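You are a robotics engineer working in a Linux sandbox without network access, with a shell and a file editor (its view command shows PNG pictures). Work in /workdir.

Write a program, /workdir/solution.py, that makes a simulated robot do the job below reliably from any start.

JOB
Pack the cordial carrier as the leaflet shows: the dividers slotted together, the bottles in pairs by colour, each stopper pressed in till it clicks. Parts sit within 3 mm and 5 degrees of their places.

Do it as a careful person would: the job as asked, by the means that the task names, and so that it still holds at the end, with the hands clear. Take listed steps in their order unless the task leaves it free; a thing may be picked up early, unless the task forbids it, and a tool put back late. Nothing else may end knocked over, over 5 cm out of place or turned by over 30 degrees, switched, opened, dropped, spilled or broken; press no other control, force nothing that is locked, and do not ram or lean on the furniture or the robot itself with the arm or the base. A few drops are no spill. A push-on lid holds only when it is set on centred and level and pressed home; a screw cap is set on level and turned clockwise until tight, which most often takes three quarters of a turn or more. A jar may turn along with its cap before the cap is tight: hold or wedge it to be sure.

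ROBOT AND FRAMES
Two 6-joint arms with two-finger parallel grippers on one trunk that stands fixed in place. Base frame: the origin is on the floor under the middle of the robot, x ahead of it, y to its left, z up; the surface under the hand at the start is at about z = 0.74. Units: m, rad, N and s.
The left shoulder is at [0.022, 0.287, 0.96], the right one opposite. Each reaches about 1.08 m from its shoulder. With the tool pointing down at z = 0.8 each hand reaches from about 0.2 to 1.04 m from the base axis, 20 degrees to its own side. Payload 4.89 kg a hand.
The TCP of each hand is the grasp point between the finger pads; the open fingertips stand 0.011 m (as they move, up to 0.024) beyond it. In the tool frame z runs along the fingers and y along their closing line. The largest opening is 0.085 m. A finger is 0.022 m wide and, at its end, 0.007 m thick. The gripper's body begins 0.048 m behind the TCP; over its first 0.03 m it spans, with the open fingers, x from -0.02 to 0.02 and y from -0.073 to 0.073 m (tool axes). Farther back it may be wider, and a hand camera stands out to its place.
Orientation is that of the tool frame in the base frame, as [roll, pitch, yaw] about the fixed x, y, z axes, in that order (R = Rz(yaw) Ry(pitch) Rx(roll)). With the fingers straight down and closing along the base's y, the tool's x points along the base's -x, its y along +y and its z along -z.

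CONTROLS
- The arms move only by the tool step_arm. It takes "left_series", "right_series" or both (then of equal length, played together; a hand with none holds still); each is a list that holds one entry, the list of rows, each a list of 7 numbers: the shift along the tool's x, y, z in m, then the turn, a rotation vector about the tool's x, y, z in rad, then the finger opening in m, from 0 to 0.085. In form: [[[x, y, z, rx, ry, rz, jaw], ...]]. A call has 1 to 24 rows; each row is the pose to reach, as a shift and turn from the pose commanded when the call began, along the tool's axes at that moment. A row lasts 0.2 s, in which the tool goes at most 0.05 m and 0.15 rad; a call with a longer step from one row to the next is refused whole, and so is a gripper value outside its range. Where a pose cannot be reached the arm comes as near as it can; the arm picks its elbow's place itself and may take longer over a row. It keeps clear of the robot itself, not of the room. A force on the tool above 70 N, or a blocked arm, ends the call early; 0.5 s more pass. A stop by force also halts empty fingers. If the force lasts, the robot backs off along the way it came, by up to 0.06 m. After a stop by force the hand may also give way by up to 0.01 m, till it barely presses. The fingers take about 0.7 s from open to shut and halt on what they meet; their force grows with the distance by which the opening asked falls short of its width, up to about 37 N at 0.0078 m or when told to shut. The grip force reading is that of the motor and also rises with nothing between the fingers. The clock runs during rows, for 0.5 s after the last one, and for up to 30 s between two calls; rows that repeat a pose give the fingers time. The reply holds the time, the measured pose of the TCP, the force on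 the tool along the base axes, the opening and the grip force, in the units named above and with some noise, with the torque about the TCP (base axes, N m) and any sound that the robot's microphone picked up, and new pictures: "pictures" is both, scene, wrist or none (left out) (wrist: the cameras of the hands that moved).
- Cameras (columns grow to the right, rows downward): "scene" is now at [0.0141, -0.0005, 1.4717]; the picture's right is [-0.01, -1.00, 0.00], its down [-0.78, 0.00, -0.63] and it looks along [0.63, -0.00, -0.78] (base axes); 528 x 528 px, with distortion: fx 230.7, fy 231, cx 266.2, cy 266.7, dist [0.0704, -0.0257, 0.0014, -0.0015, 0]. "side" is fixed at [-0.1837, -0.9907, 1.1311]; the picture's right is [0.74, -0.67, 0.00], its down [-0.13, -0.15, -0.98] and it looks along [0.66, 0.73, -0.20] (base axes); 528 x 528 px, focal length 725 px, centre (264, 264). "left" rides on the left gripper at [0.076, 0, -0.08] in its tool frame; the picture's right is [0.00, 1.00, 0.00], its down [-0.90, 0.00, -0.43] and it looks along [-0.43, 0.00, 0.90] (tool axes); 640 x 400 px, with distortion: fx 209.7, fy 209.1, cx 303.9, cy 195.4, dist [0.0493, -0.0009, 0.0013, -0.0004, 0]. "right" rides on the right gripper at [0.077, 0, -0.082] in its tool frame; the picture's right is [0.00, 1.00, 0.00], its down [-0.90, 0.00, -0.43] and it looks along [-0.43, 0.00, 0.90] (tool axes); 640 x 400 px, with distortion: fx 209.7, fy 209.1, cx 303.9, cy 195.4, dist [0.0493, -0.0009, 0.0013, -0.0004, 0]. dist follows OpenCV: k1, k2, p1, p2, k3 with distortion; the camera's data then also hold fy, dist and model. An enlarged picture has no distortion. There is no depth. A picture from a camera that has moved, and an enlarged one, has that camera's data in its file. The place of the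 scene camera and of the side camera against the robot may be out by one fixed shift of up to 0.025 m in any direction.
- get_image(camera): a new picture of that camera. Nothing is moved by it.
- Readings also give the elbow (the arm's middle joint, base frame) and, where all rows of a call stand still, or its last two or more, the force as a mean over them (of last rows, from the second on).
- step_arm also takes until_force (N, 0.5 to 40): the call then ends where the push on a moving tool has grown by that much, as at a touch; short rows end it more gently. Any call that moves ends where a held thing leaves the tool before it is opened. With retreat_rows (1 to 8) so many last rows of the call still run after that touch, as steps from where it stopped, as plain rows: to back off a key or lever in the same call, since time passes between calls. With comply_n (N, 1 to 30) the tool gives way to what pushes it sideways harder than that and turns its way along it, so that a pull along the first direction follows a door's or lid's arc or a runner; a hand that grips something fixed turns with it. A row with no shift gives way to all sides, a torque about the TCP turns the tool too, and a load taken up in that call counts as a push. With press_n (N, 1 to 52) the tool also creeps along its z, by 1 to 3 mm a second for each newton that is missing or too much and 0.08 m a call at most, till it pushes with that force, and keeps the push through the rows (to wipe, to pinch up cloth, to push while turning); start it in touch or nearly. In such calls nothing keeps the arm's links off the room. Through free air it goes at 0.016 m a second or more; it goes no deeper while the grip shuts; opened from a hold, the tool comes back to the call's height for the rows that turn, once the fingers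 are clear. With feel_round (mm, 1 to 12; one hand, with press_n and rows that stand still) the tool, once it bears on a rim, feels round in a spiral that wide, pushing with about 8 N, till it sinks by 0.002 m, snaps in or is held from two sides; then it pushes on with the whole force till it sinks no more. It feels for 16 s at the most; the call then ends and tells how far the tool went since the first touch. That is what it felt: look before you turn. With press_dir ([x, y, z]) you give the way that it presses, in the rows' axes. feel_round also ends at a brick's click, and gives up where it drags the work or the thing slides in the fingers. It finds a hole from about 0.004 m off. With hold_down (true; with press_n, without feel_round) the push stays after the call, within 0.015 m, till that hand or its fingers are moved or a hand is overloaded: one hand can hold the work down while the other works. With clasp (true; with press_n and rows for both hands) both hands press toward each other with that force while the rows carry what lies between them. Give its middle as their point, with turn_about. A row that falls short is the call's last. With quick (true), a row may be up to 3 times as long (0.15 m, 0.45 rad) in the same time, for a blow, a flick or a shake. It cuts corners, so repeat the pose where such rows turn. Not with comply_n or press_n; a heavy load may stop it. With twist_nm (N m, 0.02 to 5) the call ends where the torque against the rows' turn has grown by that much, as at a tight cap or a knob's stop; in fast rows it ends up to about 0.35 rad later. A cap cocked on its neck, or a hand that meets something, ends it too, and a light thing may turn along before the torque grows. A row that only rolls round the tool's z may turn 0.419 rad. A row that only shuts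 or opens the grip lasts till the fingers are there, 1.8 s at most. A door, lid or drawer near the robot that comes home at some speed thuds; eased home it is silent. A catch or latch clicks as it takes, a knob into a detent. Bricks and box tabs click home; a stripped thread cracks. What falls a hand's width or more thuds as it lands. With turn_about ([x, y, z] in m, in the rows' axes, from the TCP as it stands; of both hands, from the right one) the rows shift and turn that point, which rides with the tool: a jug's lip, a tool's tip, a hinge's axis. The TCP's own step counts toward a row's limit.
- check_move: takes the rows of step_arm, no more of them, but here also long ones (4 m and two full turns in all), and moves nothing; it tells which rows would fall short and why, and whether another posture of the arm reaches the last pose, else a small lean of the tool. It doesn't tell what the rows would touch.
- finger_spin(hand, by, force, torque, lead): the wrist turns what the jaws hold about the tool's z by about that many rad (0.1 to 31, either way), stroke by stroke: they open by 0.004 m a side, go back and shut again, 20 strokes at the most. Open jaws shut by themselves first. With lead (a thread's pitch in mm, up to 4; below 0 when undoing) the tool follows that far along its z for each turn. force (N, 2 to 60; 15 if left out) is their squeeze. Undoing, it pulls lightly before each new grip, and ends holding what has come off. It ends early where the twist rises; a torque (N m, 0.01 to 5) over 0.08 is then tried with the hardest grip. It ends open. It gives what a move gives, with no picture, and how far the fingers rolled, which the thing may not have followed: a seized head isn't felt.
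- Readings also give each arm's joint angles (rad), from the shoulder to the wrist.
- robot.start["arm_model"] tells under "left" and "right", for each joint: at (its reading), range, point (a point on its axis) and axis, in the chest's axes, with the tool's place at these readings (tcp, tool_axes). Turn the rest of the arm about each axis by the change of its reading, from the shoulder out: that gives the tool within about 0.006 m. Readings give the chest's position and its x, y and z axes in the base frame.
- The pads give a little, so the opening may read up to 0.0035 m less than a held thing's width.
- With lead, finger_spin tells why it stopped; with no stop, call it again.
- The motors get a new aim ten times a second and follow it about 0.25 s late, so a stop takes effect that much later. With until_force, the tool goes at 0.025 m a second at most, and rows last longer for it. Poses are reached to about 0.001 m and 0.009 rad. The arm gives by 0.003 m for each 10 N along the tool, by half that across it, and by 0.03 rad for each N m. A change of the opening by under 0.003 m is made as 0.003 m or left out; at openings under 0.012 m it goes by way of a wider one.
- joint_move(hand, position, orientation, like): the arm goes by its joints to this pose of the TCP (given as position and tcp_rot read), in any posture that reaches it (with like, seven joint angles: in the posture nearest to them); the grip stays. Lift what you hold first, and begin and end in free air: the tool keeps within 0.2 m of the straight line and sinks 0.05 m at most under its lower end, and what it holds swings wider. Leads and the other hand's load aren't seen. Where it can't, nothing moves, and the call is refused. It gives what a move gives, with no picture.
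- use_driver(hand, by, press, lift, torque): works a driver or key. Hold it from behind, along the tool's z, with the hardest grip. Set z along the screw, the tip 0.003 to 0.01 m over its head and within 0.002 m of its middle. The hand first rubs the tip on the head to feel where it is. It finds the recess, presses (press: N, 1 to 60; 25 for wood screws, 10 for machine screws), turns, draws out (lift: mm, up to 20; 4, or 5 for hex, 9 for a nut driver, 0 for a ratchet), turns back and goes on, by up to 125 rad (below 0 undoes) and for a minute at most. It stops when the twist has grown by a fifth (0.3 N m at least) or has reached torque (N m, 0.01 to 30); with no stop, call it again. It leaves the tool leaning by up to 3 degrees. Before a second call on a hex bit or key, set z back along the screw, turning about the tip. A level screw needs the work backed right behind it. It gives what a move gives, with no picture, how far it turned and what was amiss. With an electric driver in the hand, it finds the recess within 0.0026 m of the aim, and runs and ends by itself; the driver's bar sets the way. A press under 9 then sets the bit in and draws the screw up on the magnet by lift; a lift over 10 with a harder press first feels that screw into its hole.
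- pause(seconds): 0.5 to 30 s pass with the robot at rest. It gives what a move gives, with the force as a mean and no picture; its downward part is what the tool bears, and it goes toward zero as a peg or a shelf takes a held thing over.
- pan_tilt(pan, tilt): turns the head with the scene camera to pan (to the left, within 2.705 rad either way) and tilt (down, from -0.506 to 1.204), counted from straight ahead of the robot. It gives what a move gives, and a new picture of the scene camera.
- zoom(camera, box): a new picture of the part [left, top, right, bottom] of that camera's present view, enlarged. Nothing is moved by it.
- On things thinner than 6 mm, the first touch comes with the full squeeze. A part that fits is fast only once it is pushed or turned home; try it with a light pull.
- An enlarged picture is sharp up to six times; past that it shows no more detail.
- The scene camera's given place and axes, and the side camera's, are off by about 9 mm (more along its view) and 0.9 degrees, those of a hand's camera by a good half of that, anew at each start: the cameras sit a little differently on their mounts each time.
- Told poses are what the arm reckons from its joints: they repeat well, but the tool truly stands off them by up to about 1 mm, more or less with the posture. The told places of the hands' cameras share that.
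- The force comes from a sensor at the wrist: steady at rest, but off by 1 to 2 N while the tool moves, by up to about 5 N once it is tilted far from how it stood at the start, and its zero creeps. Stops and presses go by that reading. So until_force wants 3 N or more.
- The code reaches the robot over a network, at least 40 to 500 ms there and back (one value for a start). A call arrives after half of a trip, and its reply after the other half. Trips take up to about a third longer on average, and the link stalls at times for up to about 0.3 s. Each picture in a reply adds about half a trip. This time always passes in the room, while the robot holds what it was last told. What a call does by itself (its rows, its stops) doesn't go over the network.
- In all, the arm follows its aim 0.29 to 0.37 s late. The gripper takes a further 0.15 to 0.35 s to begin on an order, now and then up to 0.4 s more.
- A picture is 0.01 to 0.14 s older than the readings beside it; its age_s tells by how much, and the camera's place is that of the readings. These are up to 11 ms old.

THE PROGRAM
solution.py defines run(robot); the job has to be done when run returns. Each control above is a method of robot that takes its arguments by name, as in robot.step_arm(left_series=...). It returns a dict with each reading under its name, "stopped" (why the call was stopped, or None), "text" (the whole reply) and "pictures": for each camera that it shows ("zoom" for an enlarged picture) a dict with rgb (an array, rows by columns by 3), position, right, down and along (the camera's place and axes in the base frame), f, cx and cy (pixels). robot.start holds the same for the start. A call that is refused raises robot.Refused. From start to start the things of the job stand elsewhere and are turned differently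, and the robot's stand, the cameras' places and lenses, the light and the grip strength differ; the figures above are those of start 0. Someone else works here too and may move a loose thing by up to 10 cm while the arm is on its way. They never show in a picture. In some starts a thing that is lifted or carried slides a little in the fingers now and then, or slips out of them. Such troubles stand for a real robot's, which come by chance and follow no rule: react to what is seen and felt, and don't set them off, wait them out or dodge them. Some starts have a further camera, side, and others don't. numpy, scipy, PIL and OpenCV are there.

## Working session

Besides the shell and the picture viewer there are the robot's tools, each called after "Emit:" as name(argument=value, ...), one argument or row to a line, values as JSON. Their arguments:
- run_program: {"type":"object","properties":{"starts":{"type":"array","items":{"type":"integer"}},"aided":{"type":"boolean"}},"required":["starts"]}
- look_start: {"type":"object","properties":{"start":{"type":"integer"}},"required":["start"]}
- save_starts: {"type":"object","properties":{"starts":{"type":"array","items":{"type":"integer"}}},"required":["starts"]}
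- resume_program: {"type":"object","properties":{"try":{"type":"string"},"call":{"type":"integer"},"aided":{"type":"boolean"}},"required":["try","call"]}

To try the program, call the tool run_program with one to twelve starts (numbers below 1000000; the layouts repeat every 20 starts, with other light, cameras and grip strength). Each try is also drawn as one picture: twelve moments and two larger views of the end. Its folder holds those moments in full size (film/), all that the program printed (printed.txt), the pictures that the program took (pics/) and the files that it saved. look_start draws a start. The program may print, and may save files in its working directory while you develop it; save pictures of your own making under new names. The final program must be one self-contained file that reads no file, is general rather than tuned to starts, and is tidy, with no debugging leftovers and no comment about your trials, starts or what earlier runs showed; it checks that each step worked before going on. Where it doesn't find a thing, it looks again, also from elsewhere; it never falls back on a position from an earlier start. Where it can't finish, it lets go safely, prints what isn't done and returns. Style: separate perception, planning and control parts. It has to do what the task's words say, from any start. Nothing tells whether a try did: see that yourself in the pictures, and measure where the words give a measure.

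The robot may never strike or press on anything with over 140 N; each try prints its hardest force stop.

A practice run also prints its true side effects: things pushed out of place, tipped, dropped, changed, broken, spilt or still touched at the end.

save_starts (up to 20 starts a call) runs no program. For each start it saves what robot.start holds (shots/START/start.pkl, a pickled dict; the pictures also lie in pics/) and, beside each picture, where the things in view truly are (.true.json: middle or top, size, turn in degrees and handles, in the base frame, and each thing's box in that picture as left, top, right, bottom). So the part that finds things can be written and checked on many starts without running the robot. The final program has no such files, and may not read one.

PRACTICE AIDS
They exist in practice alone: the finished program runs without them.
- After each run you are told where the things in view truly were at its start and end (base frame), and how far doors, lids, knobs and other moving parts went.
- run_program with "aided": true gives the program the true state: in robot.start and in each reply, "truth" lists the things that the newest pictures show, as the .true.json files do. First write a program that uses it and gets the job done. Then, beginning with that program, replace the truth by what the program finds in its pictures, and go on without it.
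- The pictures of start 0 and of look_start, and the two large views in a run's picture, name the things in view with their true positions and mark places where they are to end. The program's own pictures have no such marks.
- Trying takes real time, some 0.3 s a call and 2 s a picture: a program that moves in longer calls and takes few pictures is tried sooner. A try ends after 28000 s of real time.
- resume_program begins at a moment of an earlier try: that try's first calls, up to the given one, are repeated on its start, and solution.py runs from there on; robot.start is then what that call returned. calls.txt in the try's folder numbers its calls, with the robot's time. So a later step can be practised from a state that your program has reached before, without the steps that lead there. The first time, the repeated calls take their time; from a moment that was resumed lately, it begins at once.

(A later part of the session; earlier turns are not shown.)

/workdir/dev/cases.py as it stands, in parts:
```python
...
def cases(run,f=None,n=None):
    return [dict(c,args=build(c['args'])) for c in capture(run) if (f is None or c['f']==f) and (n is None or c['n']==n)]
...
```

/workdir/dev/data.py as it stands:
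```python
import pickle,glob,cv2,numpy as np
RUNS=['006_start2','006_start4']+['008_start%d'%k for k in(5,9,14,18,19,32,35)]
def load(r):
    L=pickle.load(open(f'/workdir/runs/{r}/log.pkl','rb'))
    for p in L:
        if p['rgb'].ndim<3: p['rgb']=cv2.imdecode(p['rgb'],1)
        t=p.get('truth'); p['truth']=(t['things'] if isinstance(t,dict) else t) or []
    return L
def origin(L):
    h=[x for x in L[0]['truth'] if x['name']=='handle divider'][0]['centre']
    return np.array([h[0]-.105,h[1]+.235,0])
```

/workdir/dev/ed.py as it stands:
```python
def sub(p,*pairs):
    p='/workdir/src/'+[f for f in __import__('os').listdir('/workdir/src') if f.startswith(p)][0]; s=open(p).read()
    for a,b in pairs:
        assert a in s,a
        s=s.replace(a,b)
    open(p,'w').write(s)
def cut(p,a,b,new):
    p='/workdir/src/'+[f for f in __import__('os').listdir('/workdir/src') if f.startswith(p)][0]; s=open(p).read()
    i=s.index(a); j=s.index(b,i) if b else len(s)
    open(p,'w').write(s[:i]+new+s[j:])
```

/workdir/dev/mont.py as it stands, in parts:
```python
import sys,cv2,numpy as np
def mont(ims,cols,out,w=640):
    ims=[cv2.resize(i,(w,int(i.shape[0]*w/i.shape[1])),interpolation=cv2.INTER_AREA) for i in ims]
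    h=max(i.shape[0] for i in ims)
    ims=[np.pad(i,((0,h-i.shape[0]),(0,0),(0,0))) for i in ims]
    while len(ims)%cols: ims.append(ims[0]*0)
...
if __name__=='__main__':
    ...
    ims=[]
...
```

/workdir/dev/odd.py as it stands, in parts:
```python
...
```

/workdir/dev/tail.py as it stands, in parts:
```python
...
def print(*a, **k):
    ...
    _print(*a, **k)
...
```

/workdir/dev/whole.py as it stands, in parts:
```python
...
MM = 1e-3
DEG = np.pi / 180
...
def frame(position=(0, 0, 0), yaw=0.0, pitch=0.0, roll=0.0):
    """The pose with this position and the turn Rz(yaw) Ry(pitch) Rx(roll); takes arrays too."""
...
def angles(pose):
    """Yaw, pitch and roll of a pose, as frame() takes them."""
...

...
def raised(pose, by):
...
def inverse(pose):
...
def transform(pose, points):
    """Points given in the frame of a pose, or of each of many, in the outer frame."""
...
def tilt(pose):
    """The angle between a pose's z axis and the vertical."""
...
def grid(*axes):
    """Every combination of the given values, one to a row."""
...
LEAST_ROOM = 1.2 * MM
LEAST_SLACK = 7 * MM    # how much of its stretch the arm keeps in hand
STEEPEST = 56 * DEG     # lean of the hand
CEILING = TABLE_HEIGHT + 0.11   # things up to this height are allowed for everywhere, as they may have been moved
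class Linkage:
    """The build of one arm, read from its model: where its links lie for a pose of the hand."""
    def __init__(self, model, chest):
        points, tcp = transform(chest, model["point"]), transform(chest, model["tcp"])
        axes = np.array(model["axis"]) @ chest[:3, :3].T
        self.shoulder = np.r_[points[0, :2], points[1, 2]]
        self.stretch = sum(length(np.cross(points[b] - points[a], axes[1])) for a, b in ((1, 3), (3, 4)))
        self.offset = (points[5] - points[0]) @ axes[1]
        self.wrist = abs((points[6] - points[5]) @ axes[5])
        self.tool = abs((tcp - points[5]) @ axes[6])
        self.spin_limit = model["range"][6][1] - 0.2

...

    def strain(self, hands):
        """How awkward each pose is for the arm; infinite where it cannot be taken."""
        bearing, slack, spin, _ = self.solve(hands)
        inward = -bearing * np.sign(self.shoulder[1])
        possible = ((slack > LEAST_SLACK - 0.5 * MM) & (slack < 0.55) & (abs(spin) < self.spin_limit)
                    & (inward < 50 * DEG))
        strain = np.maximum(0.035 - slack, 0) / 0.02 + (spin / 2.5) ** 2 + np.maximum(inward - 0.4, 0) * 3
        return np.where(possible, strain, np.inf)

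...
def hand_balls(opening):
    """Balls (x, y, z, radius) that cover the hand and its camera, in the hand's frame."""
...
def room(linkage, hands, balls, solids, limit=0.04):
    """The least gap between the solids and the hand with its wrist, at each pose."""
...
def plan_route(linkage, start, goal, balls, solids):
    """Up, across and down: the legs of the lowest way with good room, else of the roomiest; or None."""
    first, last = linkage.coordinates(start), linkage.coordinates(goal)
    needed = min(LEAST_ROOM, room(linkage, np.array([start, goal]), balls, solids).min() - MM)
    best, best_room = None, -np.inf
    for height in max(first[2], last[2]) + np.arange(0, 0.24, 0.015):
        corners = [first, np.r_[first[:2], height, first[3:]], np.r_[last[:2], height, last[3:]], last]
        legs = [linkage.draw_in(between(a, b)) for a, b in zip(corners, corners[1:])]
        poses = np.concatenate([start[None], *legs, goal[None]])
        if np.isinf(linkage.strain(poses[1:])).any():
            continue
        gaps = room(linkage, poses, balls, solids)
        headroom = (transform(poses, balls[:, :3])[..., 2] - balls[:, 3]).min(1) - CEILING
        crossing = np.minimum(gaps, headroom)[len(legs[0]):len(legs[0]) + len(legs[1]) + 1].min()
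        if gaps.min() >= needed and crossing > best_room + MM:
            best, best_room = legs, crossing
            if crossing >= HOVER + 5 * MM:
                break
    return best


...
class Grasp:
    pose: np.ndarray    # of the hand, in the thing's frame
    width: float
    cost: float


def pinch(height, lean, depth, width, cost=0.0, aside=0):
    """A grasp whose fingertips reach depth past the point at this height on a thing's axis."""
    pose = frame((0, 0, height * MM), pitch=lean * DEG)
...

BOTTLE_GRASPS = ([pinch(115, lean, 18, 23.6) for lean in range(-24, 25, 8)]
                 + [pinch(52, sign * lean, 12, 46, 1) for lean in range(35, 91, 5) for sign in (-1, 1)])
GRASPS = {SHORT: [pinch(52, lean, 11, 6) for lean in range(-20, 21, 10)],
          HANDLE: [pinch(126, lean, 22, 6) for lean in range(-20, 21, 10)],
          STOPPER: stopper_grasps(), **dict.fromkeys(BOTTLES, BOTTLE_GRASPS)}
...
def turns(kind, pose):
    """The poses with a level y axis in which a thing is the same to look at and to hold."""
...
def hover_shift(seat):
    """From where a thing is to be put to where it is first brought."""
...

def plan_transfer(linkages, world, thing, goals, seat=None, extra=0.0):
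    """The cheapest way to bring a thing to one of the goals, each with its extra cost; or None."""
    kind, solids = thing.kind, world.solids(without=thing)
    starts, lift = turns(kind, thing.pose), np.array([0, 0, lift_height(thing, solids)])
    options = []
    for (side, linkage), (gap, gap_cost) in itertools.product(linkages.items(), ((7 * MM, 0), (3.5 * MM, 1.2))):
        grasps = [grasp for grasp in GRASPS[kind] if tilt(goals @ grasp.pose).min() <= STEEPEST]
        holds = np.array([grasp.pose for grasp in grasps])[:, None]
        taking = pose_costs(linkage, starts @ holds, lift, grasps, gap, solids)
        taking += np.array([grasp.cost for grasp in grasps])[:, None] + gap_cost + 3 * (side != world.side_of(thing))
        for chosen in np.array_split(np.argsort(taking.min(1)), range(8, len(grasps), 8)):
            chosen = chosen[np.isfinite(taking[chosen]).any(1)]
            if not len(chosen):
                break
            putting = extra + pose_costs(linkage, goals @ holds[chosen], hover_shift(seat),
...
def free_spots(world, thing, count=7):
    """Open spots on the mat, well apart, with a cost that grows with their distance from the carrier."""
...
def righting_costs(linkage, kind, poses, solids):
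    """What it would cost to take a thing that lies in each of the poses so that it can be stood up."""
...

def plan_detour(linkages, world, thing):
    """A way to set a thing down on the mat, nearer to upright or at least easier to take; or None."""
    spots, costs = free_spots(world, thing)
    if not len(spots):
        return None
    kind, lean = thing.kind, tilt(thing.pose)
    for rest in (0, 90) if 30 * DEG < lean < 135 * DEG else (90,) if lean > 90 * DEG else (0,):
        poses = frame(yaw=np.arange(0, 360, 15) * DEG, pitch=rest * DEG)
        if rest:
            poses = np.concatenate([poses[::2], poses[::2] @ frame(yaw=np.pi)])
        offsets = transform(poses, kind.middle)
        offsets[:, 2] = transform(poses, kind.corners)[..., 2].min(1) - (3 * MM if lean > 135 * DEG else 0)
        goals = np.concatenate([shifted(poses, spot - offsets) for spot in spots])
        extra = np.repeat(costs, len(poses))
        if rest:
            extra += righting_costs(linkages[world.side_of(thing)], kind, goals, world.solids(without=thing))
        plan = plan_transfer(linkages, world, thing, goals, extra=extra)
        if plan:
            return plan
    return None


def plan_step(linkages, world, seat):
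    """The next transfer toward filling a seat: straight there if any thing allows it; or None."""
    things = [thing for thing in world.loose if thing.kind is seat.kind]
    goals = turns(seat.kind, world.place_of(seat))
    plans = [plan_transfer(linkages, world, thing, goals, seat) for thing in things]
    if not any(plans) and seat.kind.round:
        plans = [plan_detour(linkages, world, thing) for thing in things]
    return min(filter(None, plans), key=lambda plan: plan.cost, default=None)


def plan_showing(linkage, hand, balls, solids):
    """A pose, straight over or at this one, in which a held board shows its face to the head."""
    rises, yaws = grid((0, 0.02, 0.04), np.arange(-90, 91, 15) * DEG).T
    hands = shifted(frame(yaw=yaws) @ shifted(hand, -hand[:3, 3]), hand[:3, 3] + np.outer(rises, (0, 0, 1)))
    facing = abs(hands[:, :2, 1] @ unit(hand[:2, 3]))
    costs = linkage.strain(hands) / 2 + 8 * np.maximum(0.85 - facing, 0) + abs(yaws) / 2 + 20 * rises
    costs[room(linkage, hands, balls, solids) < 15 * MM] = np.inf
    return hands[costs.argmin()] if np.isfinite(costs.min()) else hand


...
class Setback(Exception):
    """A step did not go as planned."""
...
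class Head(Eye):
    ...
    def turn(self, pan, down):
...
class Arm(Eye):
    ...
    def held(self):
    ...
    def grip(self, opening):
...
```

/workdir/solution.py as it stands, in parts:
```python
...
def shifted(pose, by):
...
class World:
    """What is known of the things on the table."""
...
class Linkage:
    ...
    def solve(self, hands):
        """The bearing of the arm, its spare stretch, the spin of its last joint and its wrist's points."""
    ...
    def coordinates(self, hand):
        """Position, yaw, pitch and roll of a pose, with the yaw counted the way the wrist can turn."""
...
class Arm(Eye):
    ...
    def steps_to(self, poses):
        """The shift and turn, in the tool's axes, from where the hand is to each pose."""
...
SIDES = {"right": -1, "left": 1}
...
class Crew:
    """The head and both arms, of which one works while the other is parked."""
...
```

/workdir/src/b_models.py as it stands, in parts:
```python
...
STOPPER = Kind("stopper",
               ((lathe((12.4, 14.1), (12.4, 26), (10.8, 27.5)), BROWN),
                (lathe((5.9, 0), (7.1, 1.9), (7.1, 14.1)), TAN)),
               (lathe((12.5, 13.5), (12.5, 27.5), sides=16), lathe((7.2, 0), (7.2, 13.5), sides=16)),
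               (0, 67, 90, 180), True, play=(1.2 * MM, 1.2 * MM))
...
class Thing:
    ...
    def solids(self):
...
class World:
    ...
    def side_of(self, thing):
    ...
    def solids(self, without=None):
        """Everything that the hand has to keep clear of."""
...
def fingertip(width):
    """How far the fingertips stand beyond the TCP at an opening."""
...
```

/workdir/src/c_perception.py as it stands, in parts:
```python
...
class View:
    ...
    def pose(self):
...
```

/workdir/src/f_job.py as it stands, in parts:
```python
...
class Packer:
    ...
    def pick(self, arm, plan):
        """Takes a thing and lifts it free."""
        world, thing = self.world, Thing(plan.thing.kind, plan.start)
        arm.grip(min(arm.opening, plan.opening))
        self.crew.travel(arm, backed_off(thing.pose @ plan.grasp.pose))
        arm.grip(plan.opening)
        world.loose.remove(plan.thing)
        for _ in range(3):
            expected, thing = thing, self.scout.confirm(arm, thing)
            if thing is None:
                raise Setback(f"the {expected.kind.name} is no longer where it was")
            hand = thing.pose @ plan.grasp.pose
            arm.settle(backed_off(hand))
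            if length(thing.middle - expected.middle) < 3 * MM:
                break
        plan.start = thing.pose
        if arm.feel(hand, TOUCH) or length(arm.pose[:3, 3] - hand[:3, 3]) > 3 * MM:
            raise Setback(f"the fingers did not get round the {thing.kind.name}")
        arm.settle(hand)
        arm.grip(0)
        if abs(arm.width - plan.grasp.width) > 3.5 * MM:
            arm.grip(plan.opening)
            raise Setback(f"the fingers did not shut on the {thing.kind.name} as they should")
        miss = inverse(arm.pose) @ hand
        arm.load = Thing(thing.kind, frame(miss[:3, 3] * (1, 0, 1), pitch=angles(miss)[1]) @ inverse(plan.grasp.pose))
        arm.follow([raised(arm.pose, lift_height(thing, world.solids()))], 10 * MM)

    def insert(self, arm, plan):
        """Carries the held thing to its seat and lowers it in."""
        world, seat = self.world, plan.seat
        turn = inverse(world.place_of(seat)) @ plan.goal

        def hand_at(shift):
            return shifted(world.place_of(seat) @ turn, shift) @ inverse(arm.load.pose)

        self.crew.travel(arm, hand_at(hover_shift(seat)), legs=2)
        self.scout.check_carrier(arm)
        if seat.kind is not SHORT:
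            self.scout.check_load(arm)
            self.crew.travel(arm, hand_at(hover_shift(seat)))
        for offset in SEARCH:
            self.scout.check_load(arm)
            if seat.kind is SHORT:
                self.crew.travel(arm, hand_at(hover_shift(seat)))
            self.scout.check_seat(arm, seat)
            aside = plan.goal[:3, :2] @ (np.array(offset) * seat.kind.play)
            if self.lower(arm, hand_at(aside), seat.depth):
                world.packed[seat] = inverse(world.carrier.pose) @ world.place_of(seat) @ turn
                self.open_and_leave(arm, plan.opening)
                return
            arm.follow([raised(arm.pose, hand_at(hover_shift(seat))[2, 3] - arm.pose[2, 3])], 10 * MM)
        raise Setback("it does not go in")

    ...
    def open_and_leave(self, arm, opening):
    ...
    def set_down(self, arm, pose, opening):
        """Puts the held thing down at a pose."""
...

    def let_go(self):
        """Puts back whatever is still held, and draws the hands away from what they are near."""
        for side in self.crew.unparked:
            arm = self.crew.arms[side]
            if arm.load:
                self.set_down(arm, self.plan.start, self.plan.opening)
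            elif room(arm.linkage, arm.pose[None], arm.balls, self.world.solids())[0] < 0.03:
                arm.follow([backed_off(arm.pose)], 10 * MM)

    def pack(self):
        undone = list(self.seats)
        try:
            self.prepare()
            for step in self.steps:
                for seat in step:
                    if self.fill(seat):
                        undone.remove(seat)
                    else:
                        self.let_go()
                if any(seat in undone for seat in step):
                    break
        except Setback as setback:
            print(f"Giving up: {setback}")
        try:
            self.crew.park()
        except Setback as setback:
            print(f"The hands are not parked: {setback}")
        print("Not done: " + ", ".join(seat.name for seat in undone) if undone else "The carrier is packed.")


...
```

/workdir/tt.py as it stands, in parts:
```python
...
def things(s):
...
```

```bash
cd /workdir && cat dev/lib.py dev/p1.py dev/calls.py; python dev/odd.py runs/011_start5 | cut -c1-220 | tail -30
```

```text
import sys,glob; sys.path.insert(0,'/workdir/dev')
from data import *
SRC='\n'.join(open(f).read() for f in sorted(glob.glob('/workdir/src/*.py')))
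import os
if open('/workdir/dev/whole.py').read()!=SRC:
    open(f'/tmp/w{os.getpid()}','w').write(SRC); os.system(f'cp /tmp/w{os.getpid()} /workdir/dev/w{os.getpid()} && mv /workdir/dev/w{os.getpid()} /workdir/dev/whole.py')
from whole import *
from mont import mont
import time
np.set_printoptions(suppress=True,precision=2,linewidth=200)
def hand_of(p): q=p['pose']; return frame(q[:3],*q[3:])
def mkview(p,cams):
    H=hand_of(p); return View(p,cams[p['hand']],[(s,H) for s in finger_solids(p['width'])])
def overlay(v,things,crop=None):
    im=v.rgb[...,::-1].copy()
    for t,col in zip(things,[(0,255,0),(255,255,0),(255,0,255)]*20):
        for s in [s for s,c in t.kind.looks]+list(t.kind.glass):
            pts,n=outline(v,s,t.pose); ok=v.sees(pts,[(o,t.pose) for o,_ in t.kind.looks if o is not s])
            for u in v.project(pts[ok]): cv2.circle(im,(int(round(u[0]*16)),int(round(u[1]*16))),14,col,-1,cv2.LINE_AA,4)
    return im
KINDS={'short':SHORT,'handle':HANDLE,'elder':ELDERFLOWER,'rose':ROSEHIP,'sloe':SLOE,'cork':STOPPER,'bottle carrier':CARRIER}
def kind_of(x):
    for k,v in KINDS.items():
        if x['name'].startswith(k): return v
def centre(t): return transform(t.pose,[0,0,t.kind.height/2])
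def true_thing(x):
    k=kind_of(x); yaw=x['yaw']*DEG+(np.pi/2 if k is CARRIER else 0)
    return Thing(k,frame(np.array(x['centre'])-[0,0,k.height/2],yaw))
def nearest_truth(T,t):
    c=[x for x in T if kind_of(x) is t.kind]
    return min(c,key=lambda x:length(np.array(x['centre'])-centre(t))) if c else None
from lib import *
import pickle,os
os.chdir('/workdir'); sys.path.insert(0,'/workdir'); from tt import things
def build(s):
    T=things(s); st=pickle.load(open(f'shots/{s}/start.pkl','rb'))
    h=[x for x in T if x['name']=='handle divider'][0]['centre']; o=np.array([h[0]-.105,h[1]+.235,.751])
    w=World(); w.mat=Thing(MAT,frame(o+[.02,0,0])); w.carrier=Thing(CARRIER,frame(o))
    rng=np.random.default_rng(s)
    for x in T:
        k=kind_of(x)
        if k and k is not CARRIER:
            P=frame(yaw=x['yaw']*DEG,pitch=0)
            if x['tilt']: P=frame(yaw=(np.pi/2 if k.glass else (x['yaw']+(90 if rng.random()<.5 else -90))*DEG),pitch=x['tilt']*DEG)
            P=shifted(P,np.array(x['centre'])-transform(P,[0,0,k.height/2])); w.loose.append(Thing(k,P))
    rim=np.array([[o[0]+.108+.09*np.cos(a),o[1]+.605+.10*np.sin(a)] for a in np.arange(8)*np.pi/4])
    w.clutter={'left':[Solid(np.vstack([np.c_[rim+k*(rim.mean(0)-rim),np.full(8,.74+z)] for k,z in((0,0),(0,.015),(.4,.065))])/MM)]}
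    chest=frame(st['chest position'])
    return w,{h:Linkage(st['arm_model'][h],chest) for h in('right','left')}
if __name__=='__main__':
  for s in map(int,sys.argv[1:]):
    w,L=build(s); out=[]; t0=time.time()
    for step in leaflet():
        for seat in step:
            for k in range(4):
                p=plan_step(L,w,seat)
                if not p: out.append('NONE:'+seat.name); w.packed[seat]=inverse(w.carrier.pose)@w.place_of(seat); break
                a,b=p.start@p.grasp.pose,p.goal@p.grasp.pose; f=lambda a:'%d/%d'%tuple(np.round(angles(a)[:2]/DEG))
                out.append(f"{seat.kind.name[:2]}{p.side[0].upper()}{'' if p.seat else '*'}({f(a)}>{f(b)}{'n' if p.opening-p.grasp.width<.01 else ''} {p.cost:.0f})")
                w.loose.remove(p.thing)
                if p.seat:
                    w.packed[seat]=inverse(w.carrier.pose)@p.goal
                    if seat.kind is STOPPER:
                        q=plan_press(L[p.side],b,transform(p.goal,[0,0,.0275]),w.solids(without=seat)); out[-1]+='p'+('NONE' if q is None else '%d'%np.round(angles(q)[1]/DEG))
                    break
                w.loose.append(Thing(seat.kind,p.goal))
    print(s,w.carrier.pose[:2,3],'%.0fs'%(time.time()-t0),' '.join(out))
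import sys,pickle,numpy as np
from scipy.spatial.transform import Rotation as R
np.set_printoptions(suppress=True,precision=3,linewidth=220)
L=pickle.load(open('/workdir/runs/'+sys.argv[1]+'/log.pkl','rb')); a,b=int(sys.argv[2]),int(sys.argv[3]); D=np.diag([-1.,1,-1])
last=None
for i,(n,kw,r) in enumerate(L[:b+1]):
    if i>=a:
        if n=='step_arm':
            h='left' if 'left_series' in kw else 'right'; rows=np.array(kw[h+'_series'][0]); R0=R.from_euler('xyz',last[h+'_tcp_rot']); aim=last[h+'_position']+R0.apply(rows[-1,:3]); Ra=R0*R.from_rotvec(rows[-1,3:6])
            e=lambda X:R.from_matrix(X.as_matrix()@D).as_euler('ZYX',degrees=True).round(1)
            print(i,h[0],len(rows),kw.get('until_force',''),'aim',aim,e(Ra),'err',((r[h+'_position']-aim)*1000).round(1),'%.1f'%np.degrees((Ra.inv()*R.from_euler('xyz',r[h+'_tcp_rot'])).magnitude()),'w%.0f'%(r[h+'_width']*1000),'F',np.round(r[h+'_contact_force']),np.round(r[h+'_joint angles'],2) if len(sys.argv)>4 else '',(r['stopped'] or '')[:17],[x[:200] for x in r['text'].split('\n') if not x.startswith(('time','left_','right_','chest','head','stopped','truth'))] or '')
        else: print(i,n,kw)
    if 'left_position' in r: last=r
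292 509 find_in_hand red bo 0.67 [685.2,0.2,998.6] t0 ERR[0.2,-2.8,-0.4] T0 slid[-0.4,0.9,-0.2][0,0.1,0.4]
296 514 find_in_hand red bo 0.67 [684.2,0.4,909.5] t0 ERR[0.2,-2.6,-0.5] T0 slid[-0.2,-0.7,0.7][-0,-0.1,0.1]
306 537 find_again purple 0.56 [771,167.1,808.5] t0 ERR[1,-2.9,-1.5] T0 moved[-0,-0.6,0.1] fill 0.65
319 557 find_in_hand purple 0.65 [755,-55,999.8] t0 ERR[1,-3,-1.2] T0 slid[-0.4,0,0.5][-0,0.1,0.4]
323 563 find_in_hand purple 0.63 [756.3,-54.9,907.1] t0 ERR[0.3,-2.9,-0.9] T0 slid[-0.3,-0,-0.2][-0,0.5,0.1]
350 614 find_in_hand purple 0.65 [686.8,-56.1,999.1] t1 ERR[0.8,-3.1,-0.9] T0 slid[-0.3,0.3,-0.2][0,0.5,0.6]
354 620 find_in_hand purple 0.67 [685.6,-55.5,908.4] t0 ERR[0.6,-2.5,-0.6] T1 slid[-0.5,0.2,0.5][0,-0.1,0.2]
404 728 find_again stoppe 0.79 [694,-382.5,764.5] t0 ERR[0,-2.5,-0.5] T0 moved[0.4,-0.2,0.4] fill 0.89
446 807 check_carrier carrie 0.88 [720.4,0.5,786.2] t0 ERR[0.4,-2.5,0.2] T0[0.4]
481 870 check_carrier carrie 0.94 [720.5,0.5,786.2] t0 ERR[0.5,-2.5,0.2] T0[0.4]
538 975 plan_step stopper of the near purple bottle NONE
538 975 PRINT stopper of the near purple bottle: no stopper that could be taken is in sight
552 999 plan_step stopper of the near purple bottle NONE
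552 999 PRINT stopper of the near purple bottle: no stopper that could be taken is in sight
564 1019 plan_step stopper of the near purple bottle NONE
564 1019 PRINT stopper of the near purple bottle: no stopper that could be taken is in sight
576 1041 plan_step stopper of the near purple bottle NONE
576 1041 PRINT stopper of the near purple bottle: no stopper that could be taken is in sight
588 1061 plan_step stopper of the near purple bottle NONE
588 1061 PRINT stopper of the near purple bottle: no stopper that could be taken is in sight
600 1082 plan_step stopper of the near purple bottle NONE
600 1082 PRINT stopper of the near purple bottle: no stopper that could be taken is in sight
612 1103 plan_step stopper of the near purple bottle NONE
612 1103 PRINT stopper of the near purple bottle: no stopper that could be taken is in sight
624 1124 plan_step stopper of the near purple bottle NONE
624 1124 PRINT stopper of the near purple bottle: no stopper that could be taken is in sight
636 1145 plan_step stopper of the near purple bottle NONE
636 1145 PRINT stopper of the near purple bottle: no stopper that could be taken is in sight
638 1153 PRINT Not done: stopper of the near purple bottle
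638 1153 cpu 119
```

```bash
cd /workdir && grep -n "examine stoppe" runs/011_start5/log.txt | cut -c1-150 | head -12; grep "examine stoppe" runs/010_start5/log.txt | cut -c1-150 | head -12; python - <<'E'
import sys; sys.path.insert(0,'.')
from tt import things
import numpy as np
for s in range(20):
    T=things(s); h=[x for x in T if x['name']=='handle divider'][0]['centre']; o=np.array([h[0]-.105+.02,h[1]+.235,0])
    print(s,'%.2f %.2f'%tuple(o[:2]),' '.join('%s(%d,%d,%d|%s)'%(x['name'][0],*((np.array(x['centre'])-o)*1000),x['tilt']) for x in T if x['name'].startswith('cork')))
E
```

```text
15:56 81 examine stoppe 0.49 [559.3,-382.0,752.9] t0 ERR[-0.7,-2.0,-1.1] T0
16:56 81 examine stoppe 0.68 [577.0,-297.6,749.7] t66 ERR[-0.0,-1.6,-1.3] T67
17:56 81 examine stoppe 0.74 [690.0,-293.2,767.4] t0 ERR[0.0,-2.2,-1.6] T0
18:56 81 examine stoppe 0.54 [693.6,-382.3,764.1] t0 ERR[-0.4,-2.3,-0.9] T0
19:56 81 examine stoppe 0.59 [702.0,-450.1,751.0] t68 ERR[0.0,-2.1,-0.0] T67
20:62 93 examine stoppe 0.57 [743.9,-246.1,762.8] t90 ERR[-0.1,-2.1,-0.2] T90
148:552 999 examine stoppe 0.68 [577.0,-298.0,750.7] t66 ERR[0.0,-2.0,-0.3] T67
153:564 1019 examine stoppe 0.65 [577.1,-297.9,751.0] t67 ERR[0.1,-1.9,-0.0] T67
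158:576 1041 examine stoppe 0.64 [577.3,-297.8,750.4] t67 ERR[0.3,-1.8,-0.6] T67
163:588 1061 examine stoppe 0.65 [577.1,-298.0,750.8] t67 ERR[0.1,-2.0,-0.2] T67
168:600 1082 examine stoppe 0.64 [577.2,-297.8,750.7] t67 ERR[0.2,-1.8,-0.3] T67
173:612 1103 examine stoppe 0.66 [577.0,-298.0,751.3] t67 ERR[-0.0,-2.0,0.3] T67
55 81 examine stoppe 0.58 [559.1,-381.9,752.4] t0 ERR[-0.9,-1.9,-1.6] T0
55 81 examine stoppe 0.63 [576.7,-297.4,748.9] t68 ERR[-0.3,-1.4,-2.1] T67
55 81 examine stoppe 0.71 [689.7,-293.1,767.1] t0 ERR[-0.3,-2.1,-1.9] T0
55 81 examine stoppe 0.57 [693.4,-382.2,762.9] t0 ERR[-0.6,-2.2,-2.1] T0
55 81 examine stoppe 0.60 [701.7,-449.9,749.3] t68 ERR[-0.3,-1.9,-1.7] T67
61 92 examine stoppe 0.47 [743.6,-246.0,761.7] t92 ERR[-0.4,-2.0,-1.3] T90
245 376 examine stoppe 0.56 [559.3,-382.0,752.9] t0 ERR[-0.7,-2.0,-1.1] T0
245 376 examine stoppe 0.62 [576.9,-297.6,749.1] t68 ERR[-0.1,-1.6,-1.9] T67
245 376 examine stoppe 0.73 [689.7,-293.3,767.5] t0 ERR[-0.3,-2.3,-1.5] T0
245 376 examine stoppe 0.63 [693.4,-382.3,763.5] t0 ERR[-0.6,-2.3,-1.5] T0
245 376 examine stoppe 0.58 [701.6,-449.8,750.0] t68 ERR[-0.4,-1.8,-1.0] T67
251 387 examine stoppe 0.52 [743.7,-246.0,762.2] t91 ERR[-0.3,-2.0,-0.8] T90
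0 0.69 -0.05 c(-177,-345,754|0) c(-149,-291,765|0) c(-50,-354,769|0) c(-50,-296,769|0) c(7,-354,769|0) c(-17,-254,765|0)
1 0.84 -0.05 c(-194,-371,754|0) c(-164,-298,754|0) c(-50,-354,769|0) c(-50,-296,769|0) c(-14,-392,765|0) c(57,-312,763|90)
2 0.74 -0.05 c(-177,-381,754|180) c(-98,-259,765|0) c(-44,-447,754|180) c(-50,-296,769|0) c(57,-351,763|90) c(8,-296,769|0)
3 0.64 0.05 c(-107,-383,765|0) c(-190,-283,754|0) c(-26,-443,752|90) c(-60,-259,765|0) c(14,-390,765|0) c(20,-251,765|0)
4 0.64 -0.10 c(-185,-352,754|0) c(-142,-251,765|0) c(-57,-395,765|0) c(-13,-253,765|0) c(2,-409,754|0) c(46,-297,765|0)
5 0.74 0.00 c(-179,-385,754|0) c(-163,-300,751|67) c(-46,-385,765|0) c(-50,-295,769|0) c(-38,-452,751|67) c(4,-248,763|90)
6 0.69 0.00 c(-165,-388,754|0) c(-178,-266,754|0) c(-42,-399,765|0) c(-15,-264,765|0) c(37,-365,765|0) c(45,-290,765|0)
7 0.69 -0.05 c(-139,-379,765|0) c(-175,-250,754|0) c(-50,-354,769|0) c(-50,-296,769|0) c(31,-386,765|0) c(7,-296,769|0)
8 0.64 0.10 c(-167,-347,754|0) c(-98,-247,763|90) c(-50,-354,769|0) c(-43,-252,765|0) c(13,-385,765|0) c(8,-296,769|0)
9 0.79 0.05 c(-160,-343,755|107) c(-161,-287,754|0) c(-50,-354,769|0) c(-50,-296,769|0) c(53,-389,765|0) c(8,-296,769|0)
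10 0.74 0.05 c(-203,-353,754|0) c(-99,-256,765|0) c(-56,-391,765|0) c(-50,-296,769|0) c(8,-354,769|0) c(8,-296,769|0)
11 0.79 -0.10 c(-185,-377,754|0) c(-165,-284,754|0) c(-50,-354,769|0) c(-50,-296,769|0) c(-11,-409,754|0) c(8,-296,769|0)
12 0.79 -0.05 c(-81,-397,765|0) c(-171,-337,754|0) c(-50,-354,769|0) c(-50,-296,769|0) c(36,-409,754|0) c(38,-293,765|0)
13 0.69 0.00 c(-168,-321,754|0) c(-170,-274,752|90) c(-50,-354,769|0) c(-50,-295,769|0) c(18,-395,765|0) c(7,-295,769|0)
14 0.84 0.00 c(-169,-403,754|0) c(-170,-297,754|0) c(-35,-445,752|90) c(-50,-295,769|0) c(27,-425,751|67) c(7,-295,769|0)
15 0.79 0.00 c(-207,-364,754|0) c(-174,-274,754|0) c(-50,-354,769|0) c(-47,-248,763|90) c(-9,-419,752|90) c(8,-295,769|0)
16 0.74 0.00 c(-179,-355,754|0) c(-175,-294,754|0) c(-50,-354,769|0) c(-50,-295,769|0) c(52,-357,765|0) c(8,-295,769|0)
17 0.74 0.00 c(-93,-391,765|0) c(-182,-333,754|0) c(-50,-354,769|0) c(-50,-295,769|0) c(12,-384,765|0) c(11,-265,765|0)
18 0.64 0.10 c(-168,-410,754|0) c(-165,-273,751|68) c(-50,-354,769|0) c(-50,-296,769|0) c(18,-409,754|0) c(17,-248,763|90)
19 0.84 0.00 c(-141,-328,765|0) c(-171,-254,754|0) c(-41,-395,765|0) c(-50,-295,769|0) c(7,-354,769|0) c(7,-295,769|0)
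```

```bash
cd /workdir/dev && cat /tmp/cap.log; cat > q.py <<'E'
from lib import *
from cases import *
import pickle
c=cases('011_start5','plan_step',538)[0]; _,w,seat=c['args']
st=pickle.load(open('/workdir/shots/5/start.pkl','rb')); L={h:Linkage(st['arm_model'][h],frame(st['chest position'])) for h in('right','left')}
t=w.loose[0]; print(t.middle,angles(t.pose)/DEG,transform(inverse(w.mat.pose),t.middle)*1000,transform(t.pose,t.kind.corners)[:,2].min(),w.mat.pose[:3,3])
sol=w.solids(without=t)
for gap in(7*MM,3.5*MM):
  best=[]
  for s in turns(STOPPER,t.pose):
    for g in GRASPS[STOPPER]:
        H=s@g.pose
        if tilt(H)<=STEEPEST: best.append((room(L['right'],H[None],hand_balls(g.width+2*gap),sol)[0]*1000,*(angles(H)/DEG),L['right'].strain(H[None])[0],(H[2,3]-fingertip(g.width))*1000))
  print(np.array(sorted(best)[::-1][:6]))
E
OMP_NUM_THREADS=1 timeout 500 python q.py
```

```text
stopper of the near purple bottle: no stopper that could be taken is in sight
stopper of the near purple bottle: no stopper that could be taken is in sight
stopper of the near purple bottle: no stopper that could be taken is in sight
stopper of the near purple bottle: no stopper that could be taken is in sight
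stopper of the near purple bottle: no stopper that could be taken is in sight
stopper of the near purple bottle: no stopper that could be taken is in sight
stopper of the near purple bottle: no stopper that could be taken is in sight
stopper of the near purple bottle: no stopper that could be taken is in sight
stopper of the near purple bottle: no stopper that could be taken is in sight
Not done: stopper of the near purple bottle
[ 0.57 -0.29  0.75] [127.64  66.11   0.  ] [-167.54 -295.75    1.31] 0.737522594350274 [0.74 0.   0.75]
[[ -1.12 127.64  16.11   0.     0.73 747.9 ]
 [ -1.12 -52.36 -16.11   0.     0.16 747.9 ]
 [ -1.14 127.64   6.11   0.     0.77 748.06]
 [ -1.14 -52.36  -6.11   0.     0.14 748.06]
 [ -1.2  -52.36  -6.11   0.     0.14 748.59]
 [ -1.2  127.64   6.11   0.     0.77 748.59]]
[[ -1.07 127.64  46.11   0.     0.66 742.4 ]
 [ -1.07 -52.36 -46.11   0.     0.2  742.4 ]
 [ -1.11 127.64  36.11   0.     0.67 741.81]
 [ -1.11 -52.36 -36.11   0.     0.19 741.81]
 [ -1.31 127.64  16.11   0.     0.74 749.29]
 [ -1.31 -52.36 -16.11   0.     0.16 749.29]]
```

```bash
cd /workdir && cat src/*.py > solution.py && cat >> solution.py <<'E'

def run(robot):
    crew = Crew(robot, World())
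    for side in SIDES:
        arm = crew.arms[side]; L = arm.linkage
        print(side, 'range', robot.start['arm_model'][side]['range'][6])
        def ok(goal):
            a, b = L.coordinates(arm.pose), L.coordinates(goal)
            P = [frame(c[:3], *c[3:]) for c in a + np.linspace(0, 1, 7)[1:, None] * (b - a)]
            rows = np.c_[arm.steps_to(P), np.full(6, .085)].tolist()
            return robot.check_move(**{side + '_series': [rows]})['text']
        sg = SIDES[side]
        for yaw in (140, 155, 160, 165, 170, 174, -155, -160, -165, -170, -174):
            g = frame((0.6, 0.2 * sg, 0.95)); b = L.solve(g)[0]; g = frame((0.6, 0.2 * sg, 0.95), b + yaw * DEG)
            print(yaw, '%.2f' % L.solve(g)[2], ok(g)[:70].replace('\n', ' '))
        for z, pitch in ((0.95, 0), (0.82, -20)):
          for sl in (8, 6, 4, 2, 0):
            g = frame((0.9, 0.05 * sg, z), pitch=pitch * DEG)
            for _ in range(8):
                b, s, _, _ = L.solve(g); g = shifted(g, (s - sl * MM) * frame(yaw=b)[:3, 0])
            print('slack', sl, np.round(g[:3, 3], 3), ok(g)[:70].replace('\n', ' '))
E
```

```text
(no output)
```

Emit:
run_program(
  starts=[0],
  aided=true,
)

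```text
start 0: the program ran to its end; ended at 7 s after 42 calls; force stops 0; side effects: none; picture: runs/012_start0/film.png
truly, at the start (base frame, m): short divider middle [0.64, -0.2, 0.782], turned 0.0 degrees; short divider middle [0.64, -0.26, 0.782], turned 0.0 degrees; handle divider middle [0.775, -0.28, 0.818], turned -90.0 degrees; elderflower gift bottle middle [0.615, 0.31, 0.81], turned 12.0 degrees; elderflower gift bottle middle [0.61, 0.12, 0.81], turned -90.0 degrees; rosehip gift bottle middle [0.59, 0.198, 0.81], turned 168.0 degrees; rosehip gift bottle middle [0.699, 0.22, 0.81], turned -19.0 degrees; sloe gift bottle middle [0.693, 0.335, 0.81], turned 82.0 degrees; sloe gift bottle middle [0.709, 0.112, 0.81], turned 87.0 degrees; cork stopper middle [0.513, -0.39, 0.754], turned 98.0 degrees; cork stopper middle [0.541, -0.336, 0.765], turned -96.0 degrees; cork stopper middle [0.64, -0.399, 0.769], turned -90.0 degrees; cork stopper middle [0.64, -0.341, 0.769], turned -90.0 degrees; cork stopper middle [0.698, -0.399, 0.769], turned -90.0 degrees; cork stopper middle [0.673, -0.3, 0.765], turned 100.0 degrees; bottle carrier middle [0.67, -0.045, 0.786], turned -90.0 degrees
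truly, at the end (base frame, m): short divider middle [0.64, -0.2, 0.782], turned 0.0 degrees; short divider middle [0.64, -0.26, 0.782], turned 0.0 degrees; handle divider middle [0.775, -0.28, 0.818], turned -90.0 degrees; elderflower gift bottle middle [0.615, 0.31, 0.81], turned 12.0 degrees; elderflower gift bottle middle [0.61, 0.12, 0.81], turned -90.0 degrees; rosehip gift bottle middle [0.59, 0.198, 0.81], turned 168.0 degrees; rosehip gift bottle middle [0.699, 0.22, 0.81], turned -19.0 degrees; sloe gift bottle middle [0.693, 0.335, 0.81], turned 82.0 degrees; sloe gift bottle middle [0.709, 0.112, 0.81], turned 87.0 degrees; cork stopper middle [0.513, -0.39, 0.754], turned 98.0 degrees; cork stopper middle [0.541, -0.336, 0.765], turned -96.0 degrees; cork stopper middle [0.64, -0.399, 0.769], turned -90.0 degrees; cork stopper middle [0.64, -0.341, 0.769], turned -90.0 degrees; cork stopper middle [0.698, -0.399, 0.769], turned -90.0 degrees; cork stopper middle [0.673, -0.3, 0.765], turned 100.0 degrees; bottle carrier middle [0.67, -0.045, 0.786], turned -90.0 degrees
right range [-3.05433, 3.05433]
140 2.44 every row is in reach
155 2.71 every row is in reach
160 2.79 every row is in reach
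165 2.88 every row is in reach
170 2.97 every row is in reach
174 3.04 right hand would fall short: row 6 (row 6: joint 6 at its end (1 is at
-155 -2.71 every row is in reach
-160 -2.79 every row is in reach
-165 -2.88 every row is in reach
-170 -2.97 every row is in reach
-174 -3.04 every row is in reach
slack 8 [ 0.868 -0.059  0.95 ] every row is in reach
slack 6 [ 0.87  -0.058  0.95 ] every row is in reach
slack 4 [ 0.872 -0.058  0.95 ] every row is in reach
slack 2 [ 0.874 -0.057  0.95 ] every row is in reach
slack 0 [ 0.876 -0.057  0.95 ] every row is in reach
slack 8 [ 0.966 -0.03   0.82 ] every row is in reach
slack 6 [ 0.968 -0.029  0.82 ] every row is in reach
slack 4 [ 0.97  -0.029  0.82 ] every row is in reach
slack 2 [ 0.972 -0.028  0.82 ] every row is in reach
slack 0 [ 0.974 -0.028  0.82 ] every row is in reach
left range [-3.05433, 3.05433]
140 2.44 every row is in reach
155 2.71 every row is in reach
160 2.79 every row is in reach
165 2.88 every row is in reach
170 2.97 every row is in reach
174 3.04 every row is in reach
-155 -2.71 every row is in reach
-160 -2.79 every row is in reach
-165 -2.88 every row is in reach
-170 -2.97 every row is in reach
-174 -3.04 left hand would fall short: row 6 (row 6: joint 6 at its end (1 is at 
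slack 8 [0.868 0.059 0.95 ] every row is in reach
slack 6 [0.87  0.058 0.95 ] every row is in reach
slack 4 [0.872 0.058 0.95 ] every row is in reach
slack 2 [0.874 0.057 0.95 ] every row is in reach
slack 0 [0.876 0.056 0.95 ] every row is in reach
slack 8 [0.967 0.03  0.82 ] every row is in reach
slack 6 [0.969 0.029 0.82 ] every row is in reach
slack 4 [0.971 0.029 0.82 ] every row is in reach
slack 2 [0.973 0.028 0.82 ] every row is in reach
slack 0 [0.974 0.027 0.82 ] every row is in reach
```

```bash
cd /workdir && cat > /tmp/e.py <<'E'
import sys; sys.path.insert(0,'/workdir/dev')
from ed import *
sub('d_',
('LEAST_SLACK = 7 * MM    # how much of its stretch the arm keeps in hand\n','LEAST_SLACK = 7 * MM    # how much of its stretch the arm keeps in reserve\n'),
('self.spin_limit = model["range"][6][1] - 0.2','self.spin_limit = model["range"][6][1]'),
('''    def strain(self, hands):
        """How awkward each pose is for the arm; infinite where it cannot be taken."""''',
'''    def strain(self, hands, reserve=1.0):
        """How awkward each pose is for the arm; infinite where it lacks this share of the usual reserves."""'''),
('''        possible = ((slack > LEAST_SLACK - 0.5 * MM) & (slack < 0.55) & (abs(spin) < self.spin_limit)
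                    & (inward < 50 * DEG))''',
'''        possible = ((slack > reserve * LEAST_SLACK) & (slack < 0.57 - reserve * 0.02)
                    & (abs(spin) < self.spin_limit - reserve * 0.3) & (inward < (55 - reserve * 5) * DEG))'''),
('np.isinf(linkage.strain(poses[1:])).any()','np.isinf(linkage.strain(poses[1:], reserve=0.3)).any()'),
('''    width: float
    cost: float


def pinch''','''    width: float
    cost: float
    doubt: float = 3.5 * MM     # by how much the width may turn out otherwise


def pinch'''),
('''BOTTLE_GRASPS = (''','''def overhead_grasps(thing):
    """Grasps from straight above that close on a small thing from any side, however it lies."""
    grasps = []
    for yaw, aside, height in grid(range(0, 360, 15), (-6, 0, 6), (3, 5, 7)):
        axes = frame(thing.middle, yaw * DEG)
        corners = transform(inverse(axes) @ thing.pose, thing.kind.corners)
        low, high = corners.min(0), corners.max(0)
        width = round(high[1] - low[1], 3)
        hand = axes @ frame((aside * MM, low[1] + width / 2, low[2] + height * MM + fingertip(width)))
        grasps.append(Grasp(inverse(thing.pose) @ hand, width, 0.1 * (abs(aside) + height), 12 * MM))
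    return grasps


BOTTLE_GRASPS = ('''),
('def plan_transfer(linkages, world, thing, goals, seat=None, extra=0.0):','def plan_transfer(linkages, world, thing, goals, seat=None, extra=0.0, choice=None):'),
('for grasp in GRASPS[kind] if tilt(goals','for grasp in choice or GRASPS[kind] if tilt(goals'),
)
cut('d_','def plan_detour','def plan_step','''def laid_out(kind, poses, spots):
    """The poses, moved so that the thing rests on each of the spots in turn."""
    offsets = transform(poses, kind.middle)
    offsets[:, 2] = transform(poses, kind.corners)[..., 2].min(1)
    return np.concatenate([shifted(poses, spot - offsets) for spot in spots])


def plan_detour(linkages, world, thing):
    """A way to set a thing down on the mat, nearer to upright or at least easier to take; or None."""
    spots, costs = free_spots(world, thing)
    if not len(spots):
        return None
    kind, lean, headings = thing.kind, tilt(thing.pose), np.arange(0, 360, 15) * DEG
    for rest in (0, 90) if 30 * DEG < lean < 135 * DEG else (90,) if lean > 90 * DEG else (0,):
        poses = frame(yaw=headings, pitch=rest * DEG)
        if rest:
            poses = np.concatenate([poses[::2], poses[::2] @ frame(yaw=np.pi)])
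        goals = raised(laid_out(kind, poses, spots), 3 * MM if lean > 135 * DEG else 0)
        extra = np.repeat(costs, len(poses))
        if rest:
            extra += righting_costs(linkages[world.side_of(thing)], kind, goals, world.solids(without=thing))
        plan = plan_transfer(linkages, world, thing, goals, extra=extra)
        if plan:
            return plan
    if kind is STOPPER:
        goals = laid_out(kind, frame(yaw=headings) @ thing.pose, spots)
        extra = np.repeat(costs, len(headings))
        return plan_transfer(linkages, world, thing, goals, extra=extra, choice=overhead_grasps(thing))
    return None


''')
cut('d_','def plan_showing','def plan_showing','''def plan_return(linkage, hand, balls, load, world, home):
    """Where to put a held thing back: where it came from if there is a way, else on an open spot; or None."""
    spots, _ = free_spots(world, Thing(load.kind, home))
    poses = frame(yaw=np.array([0, 45, -45, 90, -90]) * DEG) @ home
    for pose in (home, *(laid_out(load.kind, poses, spots) if len(spots) else ())):
        if plan_route(linkage, hand, shifted(pose, hover_shift(None)) @ inverse(load.pose), balls, world.solids()):
            return pose
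    return None


''')
sub('f_',
('''            raise Setback(f"the fingers did not get round the {thing.kind.name}")''','''            self.open_and_leave(arm, plan.opening)
            raise Setback(f"the fingers did not get round the {thing.kind.name}")'''),
('''        if abs(arm.width - plan.grasp.width) > 3.5 * MM:
            arm.grip(plan.opening)
''','''        if abs(arm.width - plan.grasp.width) > plan.grasp.doubt:
            self.open_and_leave(arm, plan.opening)
'''),
)
cut('f_','    def let_go','    def pack','''    def let_go(self):
        """Puts back whatever is still held."""
        for arm in self.crew.arms.values():
            if arm.load:
                pose = plan_return(arm.linkage, arm.pose, arm.balls, arm.load, self.world, self.plan.start)
                if pose is None:
                    raise Setback(f"there is no place to put the {arm.load.kind.name} down")
                self.set_down(arm, pose, self.plan.opening)

''')
E
python /tmp/e.py && cd dev && cat > q.py <<'E'
from lib import *
from cases import *
import pickle
c=cases('011_start5','plan_step',538)[0]; _,w,seat=c['args']
st=pickle.load(open('/workdir/shots/5/start.pkl','rb')); L={h:Linkage(st['arm_model'][h],frame(st['chest position'])) for h in('right','left')}
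t0=time.time(); p=plan_step(L,w,seat); print(time.time()-t0)
print(p.side,p.grasp.width,p.opening,p.cost,angles(p.start@p.grasp.pose)/DEG,(p.start@p.grasp.pose)[:3,3],angles(p.goal@p.grasp.pose)/DEG,(p.goal@p.grasp.pose)[:3,3]*1000,angles(p.goal)/DEG)
E
OMP_NUM_THREADS=1 timeout 500 python q.py; cat /tmp/cap.log | grep start
```

```text
3.8666839599609375
right 0.033 0.047 4.6765725805971226 [0. 0. 0.] [ 0.57 -0.3   0.77] [30.  0.  0.] [672.94 200.11 781.66] [157.64  66.11   0.  ]
011_start5 175
011_start13 157
```

```bash
cd /workdir && grep -l "left the tool" runs/*/log.txt; for f in $(grep -l "left the tool" runs/*/log.txt); do r=$(basename $(dirname $f)); for n in $(grep "left the tool" $f | cut -d' ' -f1); do echo $r $n; python dev/calls.py $r $((n-3)) $((n-1)) | cut -c1-170; done; done
```

```text
runs/008_start18/log.txt
runs/010_start4/log.txt
runs/011_start3/log.txt
008_start18 STOP
010_start4 592
589 r 2  aim [ 0.534 -0.352  0.785] [-75.4   0.2  -0.1] err [0.1 0.  0.1] 0.0 w25 F [ 1. -0.  1.]   ["right joints allow a turn about the tool's z of: [1.745, -4.189]"]
590 r 3  aim [ 0.534 -0.352  0.805] [-75.4   0.2  -0.1] err [-0.2 -0.  -0.3] 0.0 w25 F [ 1. -0. -1.]   ["right joints allow a turn about the tool's z of: [1.745, -4.189]"
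591 r 7  aim [ 0.534 -0.352  0.969] [-75.4   0.2  -0.1] err [  0.3  -0.1 -40.5] 0.1 w0 F [ 1.  0. -0.]  stopped in row 5  ["right joints allow a turn about the tool's z o
011_start3 125
122 r 2  aim [ 0.59  -0.101  0.816] [ 0.1  0.1 -0. ] err [ 0.1 -0.2 -0.1] 0.0 w20 F [-0.  0.  0.]   ["right joints allow a turn about the tool's z of: [2.618, -3.316]"]
123 r 2  aim [ 0.591 -0.101  0.816] [ 0.1  0.1 -0. ] err [0.  0.1 0. ] 0.0 w6 F [0. 1. 0.]   ["right joints allow a turn about the tool's z of: [2.618, -3.316]"]
124 r 5  aim [ 0.591 -0.101  0.846] [ 0.1  0.1 -0. ] err [-0.1  0.1  0.7] 0.0 w0 F [-0. -0. -0.]  stopped in row 5  ["right joints allow a turn about the tool's z of: [2.
```

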